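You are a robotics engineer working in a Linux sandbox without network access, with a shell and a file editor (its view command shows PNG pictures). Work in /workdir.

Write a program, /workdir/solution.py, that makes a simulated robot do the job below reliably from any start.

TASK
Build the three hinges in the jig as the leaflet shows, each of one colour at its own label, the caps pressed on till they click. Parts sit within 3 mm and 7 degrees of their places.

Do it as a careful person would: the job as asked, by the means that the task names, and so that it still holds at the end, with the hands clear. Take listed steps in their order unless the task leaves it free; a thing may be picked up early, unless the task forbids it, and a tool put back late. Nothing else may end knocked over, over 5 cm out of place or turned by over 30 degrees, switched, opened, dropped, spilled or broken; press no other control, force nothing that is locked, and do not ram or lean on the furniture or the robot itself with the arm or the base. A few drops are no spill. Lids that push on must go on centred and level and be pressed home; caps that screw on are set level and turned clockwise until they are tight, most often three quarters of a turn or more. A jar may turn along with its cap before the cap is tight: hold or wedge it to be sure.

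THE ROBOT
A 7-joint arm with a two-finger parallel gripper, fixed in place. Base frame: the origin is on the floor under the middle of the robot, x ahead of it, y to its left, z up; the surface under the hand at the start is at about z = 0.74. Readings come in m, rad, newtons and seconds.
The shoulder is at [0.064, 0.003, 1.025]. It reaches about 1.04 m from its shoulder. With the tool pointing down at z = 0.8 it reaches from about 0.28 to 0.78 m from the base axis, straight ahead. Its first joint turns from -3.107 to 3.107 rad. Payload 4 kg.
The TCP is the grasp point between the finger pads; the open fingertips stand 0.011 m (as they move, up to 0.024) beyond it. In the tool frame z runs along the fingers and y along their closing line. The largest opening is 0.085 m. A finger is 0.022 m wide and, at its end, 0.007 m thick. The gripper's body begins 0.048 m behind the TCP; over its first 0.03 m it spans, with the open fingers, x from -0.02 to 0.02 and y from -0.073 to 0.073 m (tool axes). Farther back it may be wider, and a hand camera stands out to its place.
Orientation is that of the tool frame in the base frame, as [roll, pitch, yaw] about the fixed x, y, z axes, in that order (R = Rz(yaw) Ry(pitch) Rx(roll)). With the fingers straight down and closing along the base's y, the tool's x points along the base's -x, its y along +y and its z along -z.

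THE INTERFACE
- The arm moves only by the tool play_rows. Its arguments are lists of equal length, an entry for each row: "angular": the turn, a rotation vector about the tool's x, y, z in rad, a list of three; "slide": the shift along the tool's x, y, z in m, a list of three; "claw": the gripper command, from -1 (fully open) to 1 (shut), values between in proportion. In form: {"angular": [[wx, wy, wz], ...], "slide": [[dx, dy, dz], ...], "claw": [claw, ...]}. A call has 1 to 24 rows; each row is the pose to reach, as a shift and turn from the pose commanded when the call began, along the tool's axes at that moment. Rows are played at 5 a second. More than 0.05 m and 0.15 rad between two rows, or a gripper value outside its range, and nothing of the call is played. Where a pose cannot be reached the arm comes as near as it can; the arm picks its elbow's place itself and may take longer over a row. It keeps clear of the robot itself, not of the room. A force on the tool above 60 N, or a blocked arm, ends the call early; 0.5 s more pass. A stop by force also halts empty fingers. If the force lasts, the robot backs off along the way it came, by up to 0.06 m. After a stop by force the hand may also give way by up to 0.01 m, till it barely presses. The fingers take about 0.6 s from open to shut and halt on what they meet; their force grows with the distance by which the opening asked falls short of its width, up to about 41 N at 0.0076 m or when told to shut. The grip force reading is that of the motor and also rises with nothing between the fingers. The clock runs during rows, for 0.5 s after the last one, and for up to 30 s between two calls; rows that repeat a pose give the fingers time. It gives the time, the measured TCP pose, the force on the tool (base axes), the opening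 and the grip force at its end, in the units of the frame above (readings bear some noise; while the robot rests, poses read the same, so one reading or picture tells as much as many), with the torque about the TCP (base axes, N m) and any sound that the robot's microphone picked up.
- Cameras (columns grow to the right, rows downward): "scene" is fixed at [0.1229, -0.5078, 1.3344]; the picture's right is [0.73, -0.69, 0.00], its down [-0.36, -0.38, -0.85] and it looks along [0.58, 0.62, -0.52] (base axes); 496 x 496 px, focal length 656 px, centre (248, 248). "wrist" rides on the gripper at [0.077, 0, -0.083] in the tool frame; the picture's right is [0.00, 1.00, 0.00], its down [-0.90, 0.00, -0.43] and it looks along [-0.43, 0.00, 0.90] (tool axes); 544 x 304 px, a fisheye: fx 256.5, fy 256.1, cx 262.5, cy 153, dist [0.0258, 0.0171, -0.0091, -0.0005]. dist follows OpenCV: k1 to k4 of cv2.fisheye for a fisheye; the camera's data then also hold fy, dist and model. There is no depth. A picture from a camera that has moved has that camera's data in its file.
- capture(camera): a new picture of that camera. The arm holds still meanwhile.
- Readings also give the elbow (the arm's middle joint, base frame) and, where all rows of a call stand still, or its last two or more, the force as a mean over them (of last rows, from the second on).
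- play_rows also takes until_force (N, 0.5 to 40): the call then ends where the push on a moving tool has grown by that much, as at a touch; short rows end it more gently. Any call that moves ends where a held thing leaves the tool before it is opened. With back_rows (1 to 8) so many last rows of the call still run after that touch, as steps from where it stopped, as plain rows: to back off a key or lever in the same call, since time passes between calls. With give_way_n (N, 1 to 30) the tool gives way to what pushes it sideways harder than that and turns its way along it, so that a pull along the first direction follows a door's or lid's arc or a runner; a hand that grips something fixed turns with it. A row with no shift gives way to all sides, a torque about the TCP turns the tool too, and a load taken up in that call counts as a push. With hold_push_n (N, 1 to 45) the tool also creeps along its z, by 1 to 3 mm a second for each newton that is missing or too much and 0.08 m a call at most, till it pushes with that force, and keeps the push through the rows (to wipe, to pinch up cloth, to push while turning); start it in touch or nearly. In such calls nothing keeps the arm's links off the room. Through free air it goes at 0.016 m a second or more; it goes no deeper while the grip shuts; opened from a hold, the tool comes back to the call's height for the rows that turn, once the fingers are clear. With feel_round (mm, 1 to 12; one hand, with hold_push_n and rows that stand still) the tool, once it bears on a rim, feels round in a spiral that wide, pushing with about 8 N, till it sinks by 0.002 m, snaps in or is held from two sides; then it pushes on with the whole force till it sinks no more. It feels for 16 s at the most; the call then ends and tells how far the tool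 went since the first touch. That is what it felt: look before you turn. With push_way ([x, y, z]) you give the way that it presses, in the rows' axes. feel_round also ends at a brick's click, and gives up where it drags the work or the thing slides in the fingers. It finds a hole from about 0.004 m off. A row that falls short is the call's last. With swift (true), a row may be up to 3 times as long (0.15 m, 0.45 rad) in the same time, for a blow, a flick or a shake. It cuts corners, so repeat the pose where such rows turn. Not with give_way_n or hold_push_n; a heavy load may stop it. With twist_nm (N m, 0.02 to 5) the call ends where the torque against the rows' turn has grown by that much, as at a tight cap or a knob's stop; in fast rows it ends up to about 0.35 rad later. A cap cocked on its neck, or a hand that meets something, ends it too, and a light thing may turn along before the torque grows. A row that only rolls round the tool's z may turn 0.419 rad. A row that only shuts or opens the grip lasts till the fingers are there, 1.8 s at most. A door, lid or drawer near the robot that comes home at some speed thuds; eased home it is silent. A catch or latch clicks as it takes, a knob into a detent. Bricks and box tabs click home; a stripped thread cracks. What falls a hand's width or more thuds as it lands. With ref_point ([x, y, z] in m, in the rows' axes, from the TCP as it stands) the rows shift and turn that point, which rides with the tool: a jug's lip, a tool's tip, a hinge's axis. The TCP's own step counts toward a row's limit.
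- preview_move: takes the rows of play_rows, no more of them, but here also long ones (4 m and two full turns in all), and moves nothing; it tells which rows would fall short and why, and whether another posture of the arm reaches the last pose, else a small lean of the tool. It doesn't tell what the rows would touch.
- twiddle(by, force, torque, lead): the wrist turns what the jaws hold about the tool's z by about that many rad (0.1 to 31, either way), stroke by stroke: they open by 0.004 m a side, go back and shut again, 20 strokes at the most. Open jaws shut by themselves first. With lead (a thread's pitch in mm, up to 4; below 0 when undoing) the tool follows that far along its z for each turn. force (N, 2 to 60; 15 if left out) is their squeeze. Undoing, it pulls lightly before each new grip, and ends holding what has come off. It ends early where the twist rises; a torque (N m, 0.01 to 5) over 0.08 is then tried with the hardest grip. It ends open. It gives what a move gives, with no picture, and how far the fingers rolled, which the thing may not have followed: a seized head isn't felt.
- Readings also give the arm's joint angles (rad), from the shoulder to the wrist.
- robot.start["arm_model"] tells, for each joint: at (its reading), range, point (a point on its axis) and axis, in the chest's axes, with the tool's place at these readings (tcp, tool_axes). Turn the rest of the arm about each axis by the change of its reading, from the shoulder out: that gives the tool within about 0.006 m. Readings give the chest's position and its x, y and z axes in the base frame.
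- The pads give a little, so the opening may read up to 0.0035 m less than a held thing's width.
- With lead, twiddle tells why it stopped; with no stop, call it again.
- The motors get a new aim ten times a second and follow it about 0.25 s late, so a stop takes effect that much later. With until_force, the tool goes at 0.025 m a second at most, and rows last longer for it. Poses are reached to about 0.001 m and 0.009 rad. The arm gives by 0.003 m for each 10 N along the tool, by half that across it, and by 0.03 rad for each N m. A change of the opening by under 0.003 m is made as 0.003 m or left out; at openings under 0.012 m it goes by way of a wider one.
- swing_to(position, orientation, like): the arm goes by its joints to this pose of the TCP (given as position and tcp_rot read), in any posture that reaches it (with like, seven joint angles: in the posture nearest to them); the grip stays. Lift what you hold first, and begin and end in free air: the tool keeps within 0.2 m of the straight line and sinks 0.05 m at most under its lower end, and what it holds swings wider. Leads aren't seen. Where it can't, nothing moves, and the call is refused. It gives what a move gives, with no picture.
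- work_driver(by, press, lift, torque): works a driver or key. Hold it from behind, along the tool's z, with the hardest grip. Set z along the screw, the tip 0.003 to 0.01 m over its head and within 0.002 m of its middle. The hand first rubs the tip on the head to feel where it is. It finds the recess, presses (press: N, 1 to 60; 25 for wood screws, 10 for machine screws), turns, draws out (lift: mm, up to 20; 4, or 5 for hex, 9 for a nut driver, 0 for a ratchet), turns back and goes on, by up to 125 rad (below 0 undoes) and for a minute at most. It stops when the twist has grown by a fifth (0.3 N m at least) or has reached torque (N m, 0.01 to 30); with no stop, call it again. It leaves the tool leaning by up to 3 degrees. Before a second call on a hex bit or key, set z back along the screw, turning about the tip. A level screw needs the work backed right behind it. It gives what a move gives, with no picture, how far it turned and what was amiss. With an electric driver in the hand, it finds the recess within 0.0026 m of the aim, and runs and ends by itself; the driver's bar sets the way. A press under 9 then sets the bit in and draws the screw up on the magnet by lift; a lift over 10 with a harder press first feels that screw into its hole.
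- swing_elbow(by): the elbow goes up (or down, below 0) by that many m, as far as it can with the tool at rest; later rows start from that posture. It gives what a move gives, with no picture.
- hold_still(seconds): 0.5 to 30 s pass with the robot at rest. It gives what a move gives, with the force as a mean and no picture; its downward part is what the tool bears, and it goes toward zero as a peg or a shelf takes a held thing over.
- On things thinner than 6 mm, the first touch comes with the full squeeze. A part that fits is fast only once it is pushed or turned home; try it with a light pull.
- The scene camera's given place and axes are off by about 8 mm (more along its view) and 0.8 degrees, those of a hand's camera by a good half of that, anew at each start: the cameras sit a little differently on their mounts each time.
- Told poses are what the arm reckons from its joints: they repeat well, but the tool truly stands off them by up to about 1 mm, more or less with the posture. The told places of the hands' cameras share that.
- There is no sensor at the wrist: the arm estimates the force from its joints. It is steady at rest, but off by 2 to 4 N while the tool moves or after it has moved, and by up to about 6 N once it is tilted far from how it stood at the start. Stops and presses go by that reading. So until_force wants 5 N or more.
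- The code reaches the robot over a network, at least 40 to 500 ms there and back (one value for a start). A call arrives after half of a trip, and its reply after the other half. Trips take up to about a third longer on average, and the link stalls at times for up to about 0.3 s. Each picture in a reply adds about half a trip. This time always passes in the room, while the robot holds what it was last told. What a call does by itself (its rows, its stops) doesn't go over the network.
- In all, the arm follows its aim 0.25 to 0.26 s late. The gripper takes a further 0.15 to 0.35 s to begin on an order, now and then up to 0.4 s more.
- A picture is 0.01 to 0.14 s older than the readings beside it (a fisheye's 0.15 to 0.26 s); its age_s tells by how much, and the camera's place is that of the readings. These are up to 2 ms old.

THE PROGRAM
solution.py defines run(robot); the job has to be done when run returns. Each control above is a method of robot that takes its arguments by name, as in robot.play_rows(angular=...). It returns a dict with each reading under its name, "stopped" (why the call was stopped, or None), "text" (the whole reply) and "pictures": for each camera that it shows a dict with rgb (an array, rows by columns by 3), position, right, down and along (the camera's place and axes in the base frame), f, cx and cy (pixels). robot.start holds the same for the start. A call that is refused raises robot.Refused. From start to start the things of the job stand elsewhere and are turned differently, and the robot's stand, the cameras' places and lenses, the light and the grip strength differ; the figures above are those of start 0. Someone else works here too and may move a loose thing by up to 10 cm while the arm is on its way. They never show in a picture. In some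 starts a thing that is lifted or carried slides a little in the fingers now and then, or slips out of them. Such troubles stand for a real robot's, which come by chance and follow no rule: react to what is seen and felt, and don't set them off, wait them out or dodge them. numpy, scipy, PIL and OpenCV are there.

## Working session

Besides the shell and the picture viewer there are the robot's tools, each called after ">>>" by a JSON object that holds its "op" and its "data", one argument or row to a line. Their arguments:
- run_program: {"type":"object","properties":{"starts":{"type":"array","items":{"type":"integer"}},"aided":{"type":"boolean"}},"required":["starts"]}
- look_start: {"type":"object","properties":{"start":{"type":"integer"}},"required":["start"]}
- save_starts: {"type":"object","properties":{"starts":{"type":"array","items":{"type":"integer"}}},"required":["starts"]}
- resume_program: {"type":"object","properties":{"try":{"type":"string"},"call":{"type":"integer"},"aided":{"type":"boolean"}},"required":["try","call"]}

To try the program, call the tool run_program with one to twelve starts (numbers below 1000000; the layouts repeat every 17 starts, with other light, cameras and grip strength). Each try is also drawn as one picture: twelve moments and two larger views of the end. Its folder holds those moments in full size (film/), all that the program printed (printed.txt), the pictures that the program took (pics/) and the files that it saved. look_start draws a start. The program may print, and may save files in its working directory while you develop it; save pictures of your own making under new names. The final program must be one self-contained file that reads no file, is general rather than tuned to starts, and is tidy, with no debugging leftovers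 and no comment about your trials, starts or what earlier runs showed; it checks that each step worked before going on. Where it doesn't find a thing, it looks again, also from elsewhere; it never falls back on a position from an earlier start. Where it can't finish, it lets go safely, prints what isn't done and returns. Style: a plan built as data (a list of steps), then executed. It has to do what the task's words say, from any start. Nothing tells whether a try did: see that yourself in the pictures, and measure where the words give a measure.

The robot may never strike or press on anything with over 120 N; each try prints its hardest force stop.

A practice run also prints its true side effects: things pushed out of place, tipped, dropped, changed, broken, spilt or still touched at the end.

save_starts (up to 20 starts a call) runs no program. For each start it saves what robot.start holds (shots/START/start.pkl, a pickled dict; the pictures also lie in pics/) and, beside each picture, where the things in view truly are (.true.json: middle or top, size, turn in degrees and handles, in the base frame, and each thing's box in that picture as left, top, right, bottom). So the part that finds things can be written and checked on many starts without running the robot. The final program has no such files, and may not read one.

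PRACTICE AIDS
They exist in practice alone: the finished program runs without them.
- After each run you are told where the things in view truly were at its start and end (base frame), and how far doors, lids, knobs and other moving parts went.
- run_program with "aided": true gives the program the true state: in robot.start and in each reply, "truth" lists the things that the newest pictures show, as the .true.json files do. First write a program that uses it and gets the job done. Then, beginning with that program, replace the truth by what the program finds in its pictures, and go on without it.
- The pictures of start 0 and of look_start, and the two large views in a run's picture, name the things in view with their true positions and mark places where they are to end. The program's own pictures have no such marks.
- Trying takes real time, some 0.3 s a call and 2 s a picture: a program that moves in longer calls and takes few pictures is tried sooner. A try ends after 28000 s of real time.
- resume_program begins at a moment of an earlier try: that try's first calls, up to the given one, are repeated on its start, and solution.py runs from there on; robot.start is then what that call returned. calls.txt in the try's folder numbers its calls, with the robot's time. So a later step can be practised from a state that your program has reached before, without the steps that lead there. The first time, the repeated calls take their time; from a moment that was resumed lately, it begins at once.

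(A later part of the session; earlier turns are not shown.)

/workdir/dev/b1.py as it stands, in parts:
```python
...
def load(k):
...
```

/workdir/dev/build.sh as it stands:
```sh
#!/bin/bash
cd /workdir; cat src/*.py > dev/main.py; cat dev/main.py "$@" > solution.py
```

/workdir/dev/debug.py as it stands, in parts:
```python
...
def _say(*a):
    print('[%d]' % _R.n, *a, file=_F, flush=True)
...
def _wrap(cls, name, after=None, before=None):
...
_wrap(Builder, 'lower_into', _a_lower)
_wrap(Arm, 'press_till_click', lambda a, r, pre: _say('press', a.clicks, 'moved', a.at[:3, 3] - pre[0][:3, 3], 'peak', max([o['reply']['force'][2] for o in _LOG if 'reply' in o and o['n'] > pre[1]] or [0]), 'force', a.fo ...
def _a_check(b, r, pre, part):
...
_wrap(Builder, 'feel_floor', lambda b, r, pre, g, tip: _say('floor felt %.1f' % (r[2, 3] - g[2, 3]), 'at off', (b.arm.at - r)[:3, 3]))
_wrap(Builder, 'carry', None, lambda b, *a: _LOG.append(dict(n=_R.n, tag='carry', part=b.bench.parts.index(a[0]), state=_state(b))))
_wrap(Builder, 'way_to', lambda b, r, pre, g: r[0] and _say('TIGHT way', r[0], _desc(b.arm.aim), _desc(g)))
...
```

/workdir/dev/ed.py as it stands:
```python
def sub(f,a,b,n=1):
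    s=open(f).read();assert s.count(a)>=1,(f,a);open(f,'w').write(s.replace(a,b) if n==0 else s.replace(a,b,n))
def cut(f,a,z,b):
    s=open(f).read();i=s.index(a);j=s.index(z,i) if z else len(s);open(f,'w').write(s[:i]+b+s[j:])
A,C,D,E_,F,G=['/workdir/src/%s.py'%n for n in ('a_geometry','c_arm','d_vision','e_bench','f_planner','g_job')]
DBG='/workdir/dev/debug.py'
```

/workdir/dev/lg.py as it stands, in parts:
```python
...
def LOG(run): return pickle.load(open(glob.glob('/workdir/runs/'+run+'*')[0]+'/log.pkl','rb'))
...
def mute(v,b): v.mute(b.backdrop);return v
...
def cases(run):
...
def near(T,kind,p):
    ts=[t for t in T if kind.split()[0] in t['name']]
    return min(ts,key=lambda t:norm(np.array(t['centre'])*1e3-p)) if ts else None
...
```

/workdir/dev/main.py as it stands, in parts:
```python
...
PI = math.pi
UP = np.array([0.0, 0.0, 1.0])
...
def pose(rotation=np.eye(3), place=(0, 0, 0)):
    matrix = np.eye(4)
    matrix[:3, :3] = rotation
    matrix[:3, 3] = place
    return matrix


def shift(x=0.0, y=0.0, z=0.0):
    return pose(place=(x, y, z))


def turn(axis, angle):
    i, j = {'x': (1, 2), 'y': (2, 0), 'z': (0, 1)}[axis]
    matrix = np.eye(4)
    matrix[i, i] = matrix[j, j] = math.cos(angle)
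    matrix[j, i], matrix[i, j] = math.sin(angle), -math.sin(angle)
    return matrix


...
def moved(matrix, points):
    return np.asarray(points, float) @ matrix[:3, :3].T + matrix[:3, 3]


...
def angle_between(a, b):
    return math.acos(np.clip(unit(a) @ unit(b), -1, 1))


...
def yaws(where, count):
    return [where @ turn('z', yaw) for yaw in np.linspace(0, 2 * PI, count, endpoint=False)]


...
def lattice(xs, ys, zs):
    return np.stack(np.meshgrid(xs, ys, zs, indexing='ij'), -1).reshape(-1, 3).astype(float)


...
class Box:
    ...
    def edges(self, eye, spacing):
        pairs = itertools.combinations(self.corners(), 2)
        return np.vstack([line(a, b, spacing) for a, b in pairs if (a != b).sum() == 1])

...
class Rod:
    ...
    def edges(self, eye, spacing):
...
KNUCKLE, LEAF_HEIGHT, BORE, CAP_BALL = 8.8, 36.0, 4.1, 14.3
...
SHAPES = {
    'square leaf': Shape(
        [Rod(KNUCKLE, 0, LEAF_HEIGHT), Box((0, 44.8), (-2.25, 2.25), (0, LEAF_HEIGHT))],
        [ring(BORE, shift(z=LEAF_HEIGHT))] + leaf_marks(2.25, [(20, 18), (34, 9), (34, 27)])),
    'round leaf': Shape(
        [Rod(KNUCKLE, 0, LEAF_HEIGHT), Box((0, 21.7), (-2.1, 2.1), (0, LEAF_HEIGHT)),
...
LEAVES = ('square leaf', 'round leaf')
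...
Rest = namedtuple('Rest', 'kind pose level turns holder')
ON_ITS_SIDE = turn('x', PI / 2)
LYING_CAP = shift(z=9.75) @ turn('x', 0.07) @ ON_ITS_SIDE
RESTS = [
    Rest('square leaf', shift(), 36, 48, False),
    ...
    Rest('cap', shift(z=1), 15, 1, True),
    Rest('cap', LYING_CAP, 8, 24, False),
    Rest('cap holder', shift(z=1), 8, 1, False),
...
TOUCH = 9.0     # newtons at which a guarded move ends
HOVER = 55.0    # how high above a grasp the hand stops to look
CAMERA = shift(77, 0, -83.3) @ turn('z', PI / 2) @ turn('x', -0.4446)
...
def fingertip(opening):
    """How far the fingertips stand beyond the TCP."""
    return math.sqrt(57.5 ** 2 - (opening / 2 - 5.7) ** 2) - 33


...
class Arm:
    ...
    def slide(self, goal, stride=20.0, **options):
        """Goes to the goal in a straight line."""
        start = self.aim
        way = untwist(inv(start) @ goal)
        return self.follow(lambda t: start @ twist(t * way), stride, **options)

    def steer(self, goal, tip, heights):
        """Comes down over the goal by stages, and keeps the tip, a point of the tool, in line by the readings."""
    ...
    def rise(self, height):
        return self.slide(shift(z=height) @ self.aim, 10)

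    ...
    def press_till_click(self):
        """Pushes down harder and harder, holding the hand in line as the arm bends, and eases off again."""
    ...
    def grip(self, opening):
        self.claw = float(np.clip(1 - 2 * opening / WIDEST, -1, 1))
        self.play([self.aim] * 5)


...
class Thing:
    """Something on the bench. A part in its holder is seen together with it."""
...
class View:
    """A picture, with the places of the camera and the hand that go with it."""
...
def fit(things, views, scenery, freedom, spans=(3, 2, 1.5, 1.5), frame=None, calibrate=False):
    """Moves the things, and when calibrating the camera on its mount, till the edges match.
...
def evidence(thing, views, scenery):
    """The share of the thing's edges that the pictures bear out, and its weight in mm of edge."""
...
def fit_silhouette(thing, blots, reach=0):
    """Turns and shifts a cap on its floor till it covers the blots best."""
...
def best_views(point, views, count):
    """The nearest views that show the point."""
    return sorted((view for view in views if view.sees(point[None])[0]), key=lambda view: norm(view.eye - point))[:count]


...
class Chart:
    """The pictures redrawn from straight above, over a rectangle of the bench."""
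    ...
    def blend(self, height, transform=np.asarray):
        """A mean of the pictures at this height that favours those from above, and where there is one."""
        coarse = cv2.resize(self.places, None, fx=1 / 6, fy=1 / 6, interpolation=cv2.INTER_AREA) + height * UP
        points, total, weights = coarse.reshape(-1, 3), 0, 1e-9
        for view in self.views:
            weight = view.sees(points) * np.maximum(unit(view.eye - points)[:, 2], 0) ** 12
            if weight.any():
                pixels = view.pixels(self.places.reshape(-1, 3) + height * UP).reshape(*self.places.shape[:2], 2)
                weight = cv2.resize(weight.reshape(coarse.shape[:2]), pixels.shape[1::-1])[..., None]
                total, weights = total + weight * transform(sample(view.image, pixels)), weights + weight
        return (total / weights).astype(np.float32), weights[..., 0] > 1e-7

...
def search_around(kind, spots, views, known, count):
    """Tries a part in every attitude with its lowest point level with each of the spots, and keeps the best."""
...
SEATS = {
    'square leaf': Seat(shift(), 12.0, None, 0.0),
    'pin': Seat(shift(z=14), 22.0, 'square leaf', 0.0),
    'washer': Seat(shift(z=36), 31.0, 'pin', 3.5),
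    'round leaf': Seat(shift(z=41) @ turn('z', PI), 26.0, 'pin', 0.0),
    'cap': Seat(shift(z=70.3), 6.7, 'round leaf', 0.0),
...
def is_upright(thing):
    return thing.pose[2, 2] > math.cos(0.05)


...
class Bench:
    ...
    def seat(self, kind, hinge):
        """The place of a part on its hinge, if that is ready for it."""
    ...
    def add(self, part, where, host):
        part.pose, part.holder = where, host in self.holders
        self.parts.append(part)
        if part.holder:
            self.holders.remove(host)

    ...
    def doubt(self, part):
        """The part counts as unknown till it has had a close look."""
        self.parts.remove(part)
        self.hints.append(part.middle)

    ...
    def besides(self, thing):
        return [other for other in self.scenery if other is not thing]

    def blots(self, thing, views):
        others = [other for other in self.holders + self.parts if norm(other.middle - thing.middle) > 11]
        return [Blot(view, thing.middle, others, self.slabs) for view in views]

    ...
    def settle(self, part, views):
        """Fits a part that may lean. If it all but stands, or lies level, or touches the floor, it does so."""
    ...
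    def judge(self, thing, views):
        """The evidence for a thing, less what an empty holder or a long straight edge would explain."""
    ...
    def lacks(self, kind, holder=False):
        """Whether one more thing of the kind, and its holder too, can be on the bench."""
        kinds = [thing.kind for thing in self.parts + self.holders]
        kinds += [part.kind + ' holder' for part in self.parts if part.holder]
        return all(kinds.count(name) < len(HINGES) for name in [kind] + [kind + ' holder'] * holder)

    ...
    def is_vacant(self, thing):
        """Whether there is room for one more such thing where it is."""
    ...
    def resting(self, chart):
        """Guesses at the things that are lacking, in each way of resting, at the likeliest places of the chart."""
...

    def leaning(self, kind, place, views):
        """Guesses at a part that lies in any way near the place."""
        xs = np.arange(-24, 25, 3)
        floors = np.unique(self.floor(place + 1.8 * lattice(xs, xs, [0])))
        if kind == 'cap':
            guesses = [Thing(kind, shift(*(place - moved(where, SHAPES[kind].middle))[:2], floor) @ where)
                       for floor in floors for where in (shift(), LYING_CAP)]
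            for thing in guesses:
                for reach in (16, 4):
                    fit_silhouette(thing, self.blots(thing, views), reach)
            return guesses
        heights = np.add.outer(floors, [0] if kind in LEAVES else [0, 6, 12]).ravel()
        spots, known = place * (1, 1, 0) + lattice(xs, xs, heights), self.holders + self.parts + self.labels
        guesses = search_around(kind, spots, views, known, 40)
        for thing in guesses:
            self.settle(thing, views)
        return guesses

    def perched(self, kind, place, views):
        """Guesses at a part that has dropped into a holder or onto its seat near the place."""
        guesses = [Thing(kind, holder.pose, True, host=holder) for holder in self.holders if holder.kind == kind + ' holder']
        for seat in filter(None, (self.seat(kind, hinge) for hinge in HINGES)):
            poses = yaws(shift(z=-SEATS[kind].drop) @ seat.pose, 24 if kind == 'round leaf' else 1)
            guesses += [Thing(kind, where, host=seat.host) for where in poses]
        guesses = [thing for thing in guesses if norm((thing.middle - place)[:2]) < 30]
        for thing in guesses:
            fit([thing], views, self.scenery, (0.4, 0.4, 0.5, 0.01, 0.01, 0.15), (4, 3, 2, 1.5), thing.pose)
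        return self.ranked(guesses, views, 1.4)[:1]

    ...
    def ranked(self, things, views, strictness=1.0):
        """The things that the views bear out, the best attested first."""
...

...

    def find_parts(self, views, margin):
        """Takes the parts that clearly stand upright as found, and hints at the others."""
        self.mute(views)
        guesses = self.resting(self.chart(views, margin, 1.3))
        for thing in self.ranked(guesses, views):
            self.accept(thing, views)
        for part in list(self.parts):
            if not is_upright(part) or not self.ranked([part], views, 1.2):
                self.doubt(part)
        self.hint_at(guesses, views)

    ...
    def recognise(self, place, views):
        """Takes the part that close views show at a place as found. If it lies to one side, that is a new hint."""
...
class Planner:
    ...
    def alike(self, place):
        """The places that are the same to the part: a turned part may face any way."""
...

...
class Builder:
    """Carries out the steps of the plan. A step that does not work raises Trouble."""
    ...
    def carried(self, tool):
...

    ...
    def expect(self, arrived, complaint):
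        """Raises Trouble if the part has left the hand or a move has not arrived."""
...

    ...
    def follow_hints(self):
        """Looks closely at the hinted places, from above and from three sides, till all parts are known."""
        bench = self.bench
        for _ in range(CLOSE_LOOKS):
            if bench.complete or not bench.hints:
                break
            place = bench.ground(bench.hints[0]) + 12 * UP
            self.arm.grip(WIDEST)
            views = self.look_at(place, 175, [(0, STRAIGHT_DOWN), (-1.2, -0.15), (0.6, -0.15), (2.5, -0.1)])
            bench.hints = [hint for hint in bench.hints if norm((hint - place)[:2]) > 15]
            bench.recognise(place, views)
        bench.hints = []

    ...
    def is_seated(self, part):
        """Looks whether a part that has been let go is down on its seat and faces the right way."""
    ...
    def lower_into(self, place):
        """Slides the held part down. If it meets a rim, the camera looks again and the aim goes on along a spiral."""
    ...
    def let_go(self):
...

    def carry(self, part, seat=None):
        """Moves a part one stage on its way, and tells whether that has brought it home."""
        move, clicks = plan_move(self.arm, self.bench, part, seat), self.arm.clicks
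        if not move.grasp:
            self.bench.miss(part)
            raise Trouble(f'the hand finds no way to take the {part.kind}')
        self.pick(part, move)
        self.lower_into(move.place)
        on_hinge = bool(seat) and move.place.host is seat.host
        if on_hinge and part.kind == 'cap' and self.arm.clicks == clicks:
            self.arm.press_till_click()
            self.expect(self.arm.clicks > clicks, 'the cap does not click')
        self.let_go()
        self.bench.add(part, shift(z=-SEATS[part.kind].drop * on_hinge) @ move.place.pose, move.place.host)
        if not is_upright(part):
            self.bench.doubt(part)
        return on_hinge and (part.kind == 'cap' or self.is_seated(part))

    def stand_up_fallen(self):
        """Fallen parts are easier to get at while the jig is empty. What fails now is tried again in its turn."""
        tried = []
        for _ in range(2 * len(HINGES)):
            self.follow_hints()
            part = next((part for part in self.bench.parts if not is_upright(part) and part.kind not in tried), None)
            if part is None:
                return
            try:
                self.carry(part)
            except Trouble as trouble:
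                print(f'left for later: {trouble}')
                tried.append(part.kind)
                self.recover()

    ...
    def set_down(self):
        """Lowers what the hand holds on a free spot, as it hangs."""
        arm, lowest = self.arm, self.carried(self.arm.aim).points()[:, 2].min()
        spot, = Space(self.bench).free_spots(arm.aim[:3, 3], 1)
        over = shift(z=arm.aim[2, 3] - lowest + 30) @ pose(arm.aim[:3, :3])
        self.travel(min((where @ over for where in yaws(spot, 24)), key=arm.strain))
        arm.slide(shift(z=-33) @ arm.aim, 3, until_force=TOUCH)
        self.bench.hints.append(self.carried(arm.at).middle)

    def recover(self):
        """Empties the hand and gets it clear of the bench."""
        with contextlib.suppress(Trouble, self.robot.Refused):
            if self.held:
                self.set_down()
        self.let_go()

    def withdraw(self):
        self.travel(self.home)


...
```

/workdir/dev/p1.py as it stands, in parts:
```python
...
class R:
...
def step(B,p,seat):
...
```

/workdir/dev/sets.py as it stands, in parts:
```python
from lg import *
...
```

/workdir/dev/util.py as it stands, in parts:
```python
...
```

View /workdir/tmp/a.png

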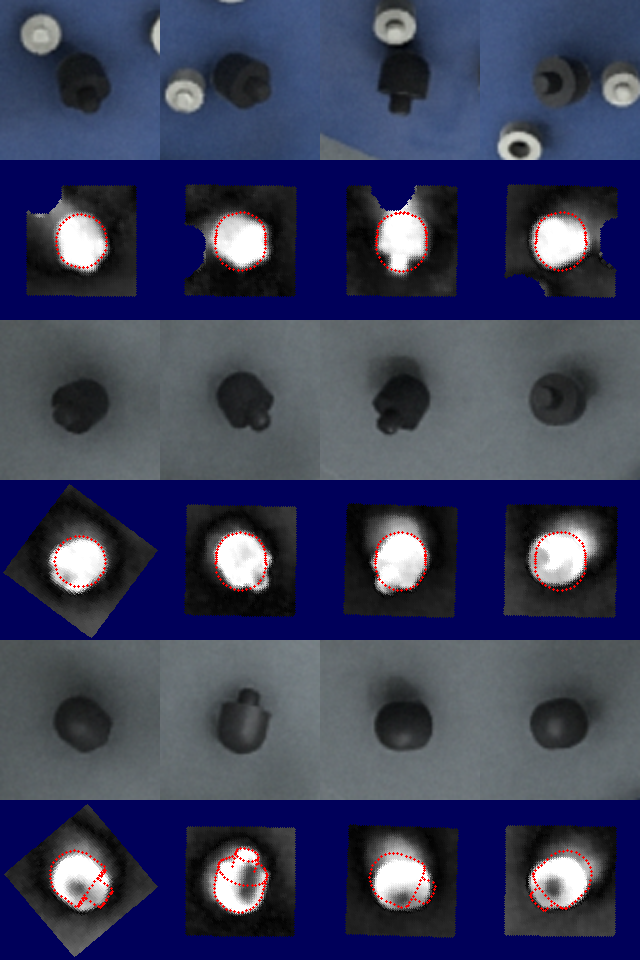

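```bash
cd /workdir; dev/py - <<'E'
from ed import *
sub(A,'''LYING_CAP = shift(z=9.75) @ turn('x', 0.07) @ ON_ITS_SIDE
''','''CAP_RESTS = [shift(z=-moved(tilt, SHAPES['cap'].skin)[:, 2].min()) @ tilt
             for tilt in (turn('x', angle) for angle in (0, 0.9, 1.64, 2.43, PI))]
''')
sub(A,"Rest('cap', LYING_CAP, 8, 24, False)","Rest('cap', CAP_RESTS[2], 8, 24, False)")
sub(E_,"for where in (shift(), LYING_CAP)]","for where in CAP_RESTS]")
E
bash dev/build.sh; cat > dev/c5.py <<'E'
from lg import *
import os
F='/workdir/tmp/capcases.pkl'
if not os.path.exists(F):
    C=[]
    for run in sorted(glob.glob('/workdir/runs/01[5-9]*')+glob.glob('/workdir/runs/02*')):
        name=run.split('/')[-1]
        if not any('state' in o for o in LOG(name)): continue
        for n,b,p,vs,T in cases(name):
            t=near(T,'cap',p)
            if t and norm(np.array(t['centre'][:2])*1e3-p[:2])<20 and b.lacks('cap') and t['centre'][2]<0.8:
                C.append((name,n,b,p,[(v.picture,inv(v.tool@CAMERA)@v.camera) for v in vs],t))
    pickle.dump(C,open(F,'wb'))
def CASES():
    for name,n,b,p,pv,t in pickle.load(open(F,'rb')):
        vs=[View(a,m,85) for a,m in pv];b.mute(vs);yield name,n,b,p,vs,t
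def tilt(g): return round(math.degrees(angle_between(g.pose[:3,2],UP)))
if __name__=='__main__':
  for name,n,b,p,vs,t in CASES():
    t0=time.time();c=np.array(t['centre'])*1e3
    gs=[g for g in b.resting(Chart(vs,shift(*p),45,45)) if g.kind=='cap']+b.leaning('cap',p,vs)
    J=sorted([(b.judge(g,vs),g) for g in gs if b.is_vacant(g)],key=lambda x:-x[0].weight);seen=[]
    for e,g in J:
        if (tilt(g),g.holder) not in [(tilt(h),h.holder) for _,h in seen]: seen.append((e,g))
    print(name[1:3],name[9:],n,'T%d'%t['tilt'],'OK ' if abs(tilt(seen[0][1])-t['tilt'])<12 else 'BAD',['%d%s d%.1f %.2f w%.0f'%(tilt(g),'h'*g.holder,norm(moved(g.pose,g.own_shape.middle)-c),*e) for e,g in seen[:3]],'%.0fs'%(time.time()-t0),flush=True)
E
timeout 570 dev/py dev/c5.py
```

```text
15 55 82 T94 OK  ['94 d2.2 0.65 w23', '52 d3.0 0.45 w0', '0 d4.5 0.35 w-12'] 4s
15 55 156 T94 OK  ['94 d1.7 0.72 w32', '52 d3.7 0.53 w3', '139 d3.5 0.45 w-1'] 4s
15 55 280 T94 OK  ['94 d1.4 0.68 w27', '52 d3.3 0.50 w0', '0 d4.2 0.39 w-13'] 4s
15 67 84 T94 OK  ['94 d1.1 0.59 w20', '52 d3.1 0.40 w-5', '0 d3.9 0.37 w-12'] 4s
15 67 259 T94 OK  ['94 d1.2 0.68 w28', '52 d2.1 0.37 w-9', '0 d3.4 0.29 w-19'] 4s
17 25 724 T94 OK  ['94 d1.0 0.30 w-34', '52 d1.6 0.19 w-43', '139 d2.7 0.15 w-46'] 6s
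17 25 774 T94 OK  ['94 d0.9 0.36 w-30', '52 d2.4 0.24 w-39', '180 d3.2 0.16 w-47'] 7s
17 25 1039 T94 OK  ['94 d0.8 0.27 w-35', '52 d1.5 0.16 w-44', '139 d2.5 0.09 w-51'] 7s
17 25 1261 T94 OK  ['94 d1.0 0.33 w-33', '52 d1.7 0.13 w-48', '139 d2.4 0.12 w-50'] 7s
17 25 1499 T94 OK  ['94 d0.8 0.35 w-30', '52 d2.5 0.14 w-45', '139 d2.6 0.15 w-47'] 7s
17 25 1740 T94 OK  ['94 d0.4 0.46 w-24', '52 d1.6 0.19 w-43', '180 d3.3 0.14 w-49'] 7s
17 25 1986 T94 OK  ['94 d0.6 0.38 w-30', '52 d2.5 0.16 w-44', '139 d2.6 0.16 w-48'] 8s
17 25 2226 T94 OK  ['94 d0.7 0.40 w-27', '52 d2.5 0.16 w-43', '139 d2.6 0.17 w-46'] 8s
17 25 2468 T94 OK  ['94 d0.3 0.43 w-26', '52 d2.5 0.20 w-42', '180 d3.1 0.13 w-49'] 8s
17 25 2706 T94 OK  ['94 d0.8 0.33 w-32', '52 d2.2 0.18 w-44', '139 d2.5 0.12 w-52'] 7s
18 101 87 T94 OK  ['94 d0.5 0.72 w31', '52 d1.8 0.49 w3', '139 d2.6 0.38 w-8'] 4s
18 101 118 T0 OK  ['0h d1.0 0.64 w11', '0 d0.8 0.46 w-19', '180 d1.3 0.29 w-33'] 4s
18 102 65 T94 OK  ['94 d0.8 0.73 w33', '52 d2.3 0.40 w-4', '139 d2.9 0.37 w-10'] 3s
18 106 88 T94 OK  ['94 d1.4 0.62 w20', '52 d2.1 0.37 w-6', '0 d3.3 0.36 w-8'] 4s
18 106 165 T94 OK  ['94 d1.5 0.63 w20', '52 d2.0 0.39 w-4', '0 d3.3 0.39 w-7'] 4s
18 107 86 T94 OK  ['94 d1.4 0.64 w22', '52 d1.3 0.42 w-5', '0 d2.5 0.37 w-11'] 4s
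18 107 160 T94 OK  ['94 d0.8 0.79 w37', '52 d2.4 0.50 w3', '0 d3.3 0.45 w-6'] 4s
18 109 83 T94 OK  ['94 d0.4 0.77 w41', '52 d1.7 0.43 w-0', '139 d2.6 0.40 w-5'] 4s
19 101 92 T94 OK  ['94 d0.6 0.68 w28', '52 d1.7 0.49 w3', '139 d2.4 0.39 w-7'] 4s
19 102 64 T94 OK  ['94 d0.7 0.73 w33', '52 d1.8 0.43 w-2', '139 d2.4 0.38 w-9'] 4s
19 106 92 T94 OK  ['94 d1.3 0.64 w22', '52 d1.9 0.40 w-4', '0 d3.2 0.38 w-8'] 4s
19 106 182 T94 OK  ['94 d1.1 0.79 w35', '52 d1.9 0.49 w0', '139 d2.7 0.45 w-2'] 4s
19 109 83 T94 OK  ['94 d0.2 0.77 w40', '52 d1.3 0.47 w3', '139 d2.3 0.42 w-3'] 4s
19 109 695 T139 OK  ['139 d0.5 0.80 w45', '52 d1.1 0.57 w10', '180 d0.7 0.46 w-0'] 4s
19 109 830 T139 BAD ['52 d1.0 0.48 w-4', '0 d1.1 0.45 w-11', '94 d2.7 0.40 w-11'] 4s
19 109 964 T139 OK  ['139 d0.8 0.68 w29', '52 d1.0 0.48 w-5', '0 d1.2 0.39 w-16'] 4s
19 109 1105 T50 BAD ['139 d2.5 0.36 w-19', '52 d2.9 0.39 w-21', '180 d3.1 0.34 w-23'] 4s
19 109 1246 T94 OK  ['94 d0.3 0.79 w29', '52 d2.5 0.32 w-24', '0 d3.3 0.30 w-33'] 4s
19 123 96 T94 OK  ['94 d1.1 0.67 w25', '52 d1.9 0.44 w-0', '139 d2.5 0.38 w-8'] 4s
19 123 186 T94 OK  ['94 d2.1 0.77 w35', '52 d2.9 0.47 w-1', '139 d3.3 0.43 w-4'] 4s
```

```bash
cd /workdir; dev/py - <<'E'
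from ed import *
cut(E_,"    def leaning(self, kind, place, views):","    def perched(",'''    def fallen_caps(self, place, floors, views):
        """Guesses at a cap near the place: by its silhouette, and about the best of those by its edges."""
        def resting_at(middle, floor, where):
            return Thing('cap', shift(*(middle - moved(where, SHAPES['cap'].middle))[:2], floor) @ where)

        guesses = [(floor, resting_at(place, floor, where)) for floor in floors for where in CAP_RESTS]
        for (_, thing), reach in itertools.product(guesses, (16, 4)):
            fit_silhouette(thing, self.blots(thing, views), reach)
        floor, best = max(guesses, key=lambda guess: self.judge(guess[1], views).weight)
        turned = [resting_at(best.middle, floor, yaw @ where) for yaw in yaws(shift(), 14) for where in CAP_RESTS[1:4]]
        for thing in turned:
            fit([thing], views, self.scenery, (2, 2, 0.01, 1e-4, 1e-4, 0.2), (4, 3, 2, 1.5))
        return [thing for _, thing in guesses] + turned

    def leaning(self, kind, place, views):
        """Guesses at a part that lies in any way near the place."""
        xs = np.arange(-24, 25, 3)
        floors = np.unique(self.floor(place + 1.8 * lattice(xs, xs, [0])))
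        if kind == 'cap':
            return self.fallen_caps(place, floors, views)
        heights = np.add.outer(floors, [0] if kind in LEAVES else [0, 6, 12]).ravel()
        spots, known = place * (1, 1, 0) + lattice(xs, xs, heights), self.holders + self.parts + self.labels
        guesses = search_around(kind, spots, views, known, 40)
        for thing in guesses:
            self.settle(thing, views)
        return guesses

''')
E
bash dev/build.sh; timeout 580 dev/py dev/c5.py | awk '$2!=25 || NR%3==0'
```

```text
15 55 82 T94 OK  ['94 d2.2 0.65 w23', '52 d2.8 0.52 w5', '0 d4.5 0.35 w-12'] 6s
15 55 156 T94 OK  ['94 d1.7 0.72 w32', '52 d3.2 0.58 w7', '139 d3.5 0.45 w-1'] 6s
15 55 280 T94 OK  ['94 d1.4 0.69 w28', '52 d2.6 0.54 w2', '139 d3.1 0.46 w-1'] 6s
15 67 84 T94 OK  ['94 d1.1 0.59 w20', '52 d2.5 0.52 w1', '139 d3.2 0.38 w-9'] 6s
15 67 259 T94 OK  ['94 d1.2 0.68 w28', '52 d2.4 0.47 w-2', '139 d3.1 0.34 w-15'] 6s
17 25 724 T94 OK  ['94 d0.6 0.50 w-21', '52 d1.7 0.32 w-38', '139 d2.5 0.23 w-42'] 10s
17 25 1261 T94 OK  ['94 d0.5 0.52 w-22', '52 d1.5 0.27 w-41', '139 d2.2 0.16 w-47'] 12s
17 25 1986 T94 OK  ['94 d0.5 0.56 w-19', '52 d1.5 0.29 w-38', '139 d2.4 0.25 w-42'] 12s
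17 25 2706 T94 OK  ['94 d0.5 0.53 w-21', '52 d1.5 0.26 w-41', '139 d2.2 0.19 w-47'] 11s
18 101 87 T94 OK  ['94 d0.5 0.72 w31', '52 d1.8 0.54 w6', '139 d2.6 0.42 w-2'] 6s
18 101 118 T0 OK  ['0h d1.0 0.64 w11', '0 d0.8 0.46 w-19', '180 d1.3 0.29 w-33'] 6s
18 102 65 T94 OK  ['94 d0.8 0.73 w33', '52 d1.9 0.48 w2', '139 d2.8 0.41 w-6'] 6s
18 106 88 T94 OK  ['94 d1.4 0.62 w20', '52 d2.2 0.52 w3', '139 d2.9 0.41 w-8'] 6s
18 106 165 T94 OK  ['94 d1.3 0.63 w20', '52 d2.1 0.52 w3', '139 d2.9 0.42 w-7'] 6s
18 107 86 T94 OK  ['94 d1.4 0.64 w22', '52 d1.4 0.50 w1', '0 d2.5 0.37 w-11'] 6s
18 107 160 T94 OK  ['94 d0.8 0.79 w37', '52 d1.9 0.57 w8', '139 d2.6 0.46 w2'] 6s
18 109 83 T94 OK  ['94 d0.4 0.77 w41', '52 d1.7 0.55 w5', '139 d2.5 0.42 w-4'] 6s
19 101 92 T94 OK  ['94 d0.6 0.68 w28', '52 d1.5 0.54 w6', '139 d2.1 0.41 w-5'] 6s
19 102 64 T94 OK  ['94 d0.7 0.73 w33', '52 d1.6 0.52 w4', '139 d2.5 0.43 w-3'] 6s
19 106 92 T94 OK  ['94 d1.3 0.64 w22', '52 d2.1 0.55 w5', '0 d3.2 0.38 w-8'] 6s
19 106 182 T94 OK  ['94 d1.2 0.80 w35', '52 d2.1 0.52 w3', '139 d2.7 0.47 w1'] 6s
19 109 83 T94 OK  ['94 d0.2 0.77 w40', '52 d1.5 0.55 w4', '139 d2.2 0.42 w-3'] 6s
19 109 695 T139 OK  ['139 d0.5 0.83 w49', '52 d0.7 0.61 w13', '180 d0.7 0.46 w-0'] 6s
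19 109 830 T139 OK  ['139 d0.7 0.76 w38', '52 d0.7 0.63 w10', '94 d2.6 0.50 w-2'] 6s
19 109 964 T139 OK  ['139 d0.4 0.77 w39', '52 d0.7 0.64 w10', '94 d2.5 0.50 w-1'] 6s
19 109 1105 T50 OK  ['52 d1.0 0.97 w30', '139 d1.8 0.51 w-0', '94 d2.2 0.36 w-20'] 5s
19 109 1246 T94 OK  ['94 d0.3 0.80 w31', '52 d1.9 0.41 w-18', '139 d2.7 0.33 w-24'] 5s
19 123 96 T94 OK  ['94 d1.1 0.67 w25', '52 d1.7 0.56 w7', '139 d2.5 0.40 w-6'] 5s
19 123 186 T94 OK  ['94 d2.0 0.79 w37', '52 d2.4 0.55 w3', '139 d3.4 0.43 w-3'] 5s
```

```bash
cd /workdir; dev/py - <<'E'
from ed import *
sub(E_,'''    def find_parts(self, views, margin):
''','''    def is_ambiguous(self, part, views):
        """Whether a leaf might as well be one of the other kind. From above they look much alike."""
        if part.kind not in LEAVES:
            return False
        views, twin = best_views(part.middle, views, 4), Thing(LEAVES[part.kind == LEAVES[0]], part.pose)
        found, rival = (evidence(thing, views, self.besides(part)) for thing in (part, twin))
        return found.share < rival.share or found.weight < rival.weight + 12

    def find_parts(self, views, margin):
''')
sub(E_,"if not is_upright(part) or not self.ranked([part], views, 1.2):","if not is_upright(part) or not self.ranked([part], views, 1.2) or self.is_ambiguous(part, views):")
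sub(D,'''        points, total, weights = coarse.reshape(-1, 3), 0, 1e-9
''','''        points, blank = coarse.reshape(-1, 3), np.zeros(self.places.shape, np.float32)
        total, weights = transform(blank), blank[..., :1] + 1e-9
''')
sub(G,'''            bench.recognise(place, views)
''','''            if len(views) > 1:
                bench.recognise(place, views)
''')
cut(G,"        self.lower_into(move.place)\n        on_hinge","    def stand_up_fallen",'''        self.lower_into(move.place)
        on_hinge, left = bool(seat) and move.place.host is seat.host, self.carried(self.arm.at)
        self.let_go()
        self.bench.add(part, shift(z=-SEATS[part.kind].drop * on_hinge) @ move.place.pose, move.place.host)
        if not is_upright(part):
            self.bench.doubt(part)
        if on_hinge and part.kind == 'cap':
            return self.arm.clicks > clicks or self.press_home(left)
        return on_hinge and self.is_seated(part)

''')
sub(G,'''    def carry(self, part, seat=None):
''','''    def press_home(self, cap):
        """Presses a loose cap down with the tips of the shut fingers, and tells whether it has clicked."""
        arm, tip, clicks = self.arm, fingertip(0) * UP, self.arm.clicks
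        crown = moved(cap.pose, CAP_BALL * UP) - KNUCKLE * arm.aim[:3, 2]
        goal = shift(*crown - moved(arm.aim, tip)) @ arm.aim
        arm.grip(0)
        if arm.steer(goal, tip, (12, 6, 3)):
            arm.slide(shift(z=-8) @ arm.aim, 1.5, until_force=TOUCH)
        if arm.clicks == clicks and abs(arm.at[2, 3] - goal[2, 3]) < 4:
            arm.press_till_click()
        self.expect(arm.rise(HOVER / 2), 'the hand does not come free')
        return arm.clicks > clicks

    def carry(self, part, seat=None):
''')
sub(G,'''        self.bench.hints.append(self.carried(arm.at).middle)

    def recover(self):
        """Empties the hand and gets it clear of the bench."""
        with contextlib.suppress(Trouble, self.robot.Refused):
            if self.held:
                self.set_down()
        self.let_go()
''','''
    def recover(self):
        """Empties the hand and gets it clear of the bench."""
        with contextlib.suppress(Trouble, self.robot.Refused):
            if self.held:
                self.set_down()
        if self.held:
            self.bench.hints.append(self.carried(self.arm.at).middle)
        self.let_go()
''')
s=open('/workdir/dev/debug.py').read()
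s=s.replace("_wrap(Builder, 'carry', None,","_wrap(Builder, 'press_home', lambda b, r, pre, cap: _say('pressed home', r, 'cap', cap.pose[:3, 3]))\n_wrap(Builder, 'carry', None,")
s=s.replace("_say('press', a.clicks,","_say('press', a.clicks, 'tip', moved(pre[0], fingertip(0) * UP), 'w %.1f' % a.opening,")
open('/workdir/dev/debug.py','w').write(s)
E
bash dev/build.sh; cat dev/p1.py | head -30; dev/py - <<'E'
from p1 import *
from c5 import *
for name,n,b,p,vs,t in CASES():
    if name=='019_start109' and n>600 and n<1200:
        b.hints=[];b.recognise(p,vs);cap=b.parts[-1];B=Builder(R(109%17));B.bench=b;print(n,tilt(cap),cap.hinge)
        for _ in range(4):
            if step(B,cap,b.seat('cap',2)) is not False: break
E
```

```text
from sets import *
class R:
    def __init__(s,k): s.start=pickle.load(open('/workdir/shots/%d/start.pkl'%(k%17),'rb'));s.Refused=KeyError
def desc(T):
    z=T[:3,2];p=math.degrees(math.atan2(T[2,0],-T[2,2]));return 'r%.0f p%.0f h%.0f'%(norm(T[:2,3]),p,math.degrees(bearing(T[:3,0])))
def step(B,p,seat):
    t0=time.time();b=B.bench
    for margin in (4,2,0):
        m=Planner(B.arm,b,p,margin).next_move(seat)
        if m.grasp: break
    else: print('  FAIL',p.kind,p.middle);return None
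    fin=bool(seat) and m.place.host is seat.host
    if m.cost>2.5 or not fin or margin<4: print('  ',p.kind,'m%d c%.1f g%.1f w%.0f'%(margin,m.cost,m.grasp.cost,m.grasp.width),desc(m.start@m.grasp.grip),'->',desc(m.place.pose@m.grasp.grip),'seat' if fin else 'stand' if m.place.pose[2,2]>.9 else 'bed','%.1fs'%(time.time()-t0),flush=True)
    b.remove(p);b.add(p,shift(z=-SEATS[p.kind].drop*fin)@m.place.pose,m.place.host);return fin
if __name__=='__main__':
  for name in sys.argv[1:]:
    B=Builder(R(int(name[9:])));b=B.bench=pickle.load(open('/workdir/tmp/B_%s.pkl'%name,'rb'));print('==',name,int(name[9:])%17)
    for p in [p for p in b.parts if not is_upright(p)]:
        for _ in range(2):
            if not is_upright(p) and step(B,p,None) is None: break
    for kind in SEATS:
        for h in HINGES:
            p=min([p for p in b.parts if p.kind==kind and not p.placed and p.hinge in (h,None)],key=lambda p:p.hinge is None);p.hinge=h;seat=B.bench.seat(kind,h)
            for n in range(4):
                r=step(B,p,seat)
                if r is None: p.pose=seat.pose;p.holder=False
                if r is not False: p.placed=True;break
695 139 2
   cap m4 c7.9 g1.2 w18 r579 p-8 h20 -> r493 p37 h60 bed 3.7s
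   cap m4 c2.9 g1.2 w18 r499 p-37 h60 -> r615 p57 h75 stand 0.2s
830 139 2
   cap m4 c6.6 g0.7 w18 r499 p-25 h-15 -> r471 p29 h-90 bed 3.5s
   cap m4 c2.2 g0.8 w18 r473 p-45 h-90 -> r611 p41 h105 stand 0.2s
964 139 2
   cap m4 c6.6 g0.7 w18 r501 p-25 h-16 -> r471 p29 h-90 bed 3.5s
   cap m4 c2.2 g0.8 w18 r473 p-45 h-90 -> r611 p41 h105 stand 0.2s
1105 52 2
   cap m4 c1.5 g0.7 w18 r484 p11 h-86 -> r609 p-41 h-75 stand 1.7s
```

```bash
cd /workdir && wc -l src/*.py solution.py && cat dev/build.sh && ls runs | tail -20
```

```text
   311 src/a_geometry.py
   167 src/c_arm.py
   438 src/d_vision.py
   413 src/e_bench.py
   218 src/f_planner.py
   401 src/g_job.py
  1948 solution.py
  3896 total
#!/bin/bash
cd /workdir; cat src/*.py > dev/main.py; cat dev/main.py "$@" > solution.py
017_start28
017_start29
017_start32
017_start54
018_start100
018_start101
018_start102
018_start106
018_start107
018_start108
018_start109
018_start115
019_start100
019_start101
019_start102
019_start106
019_start108
019_start109
019_start115
019_start123
```

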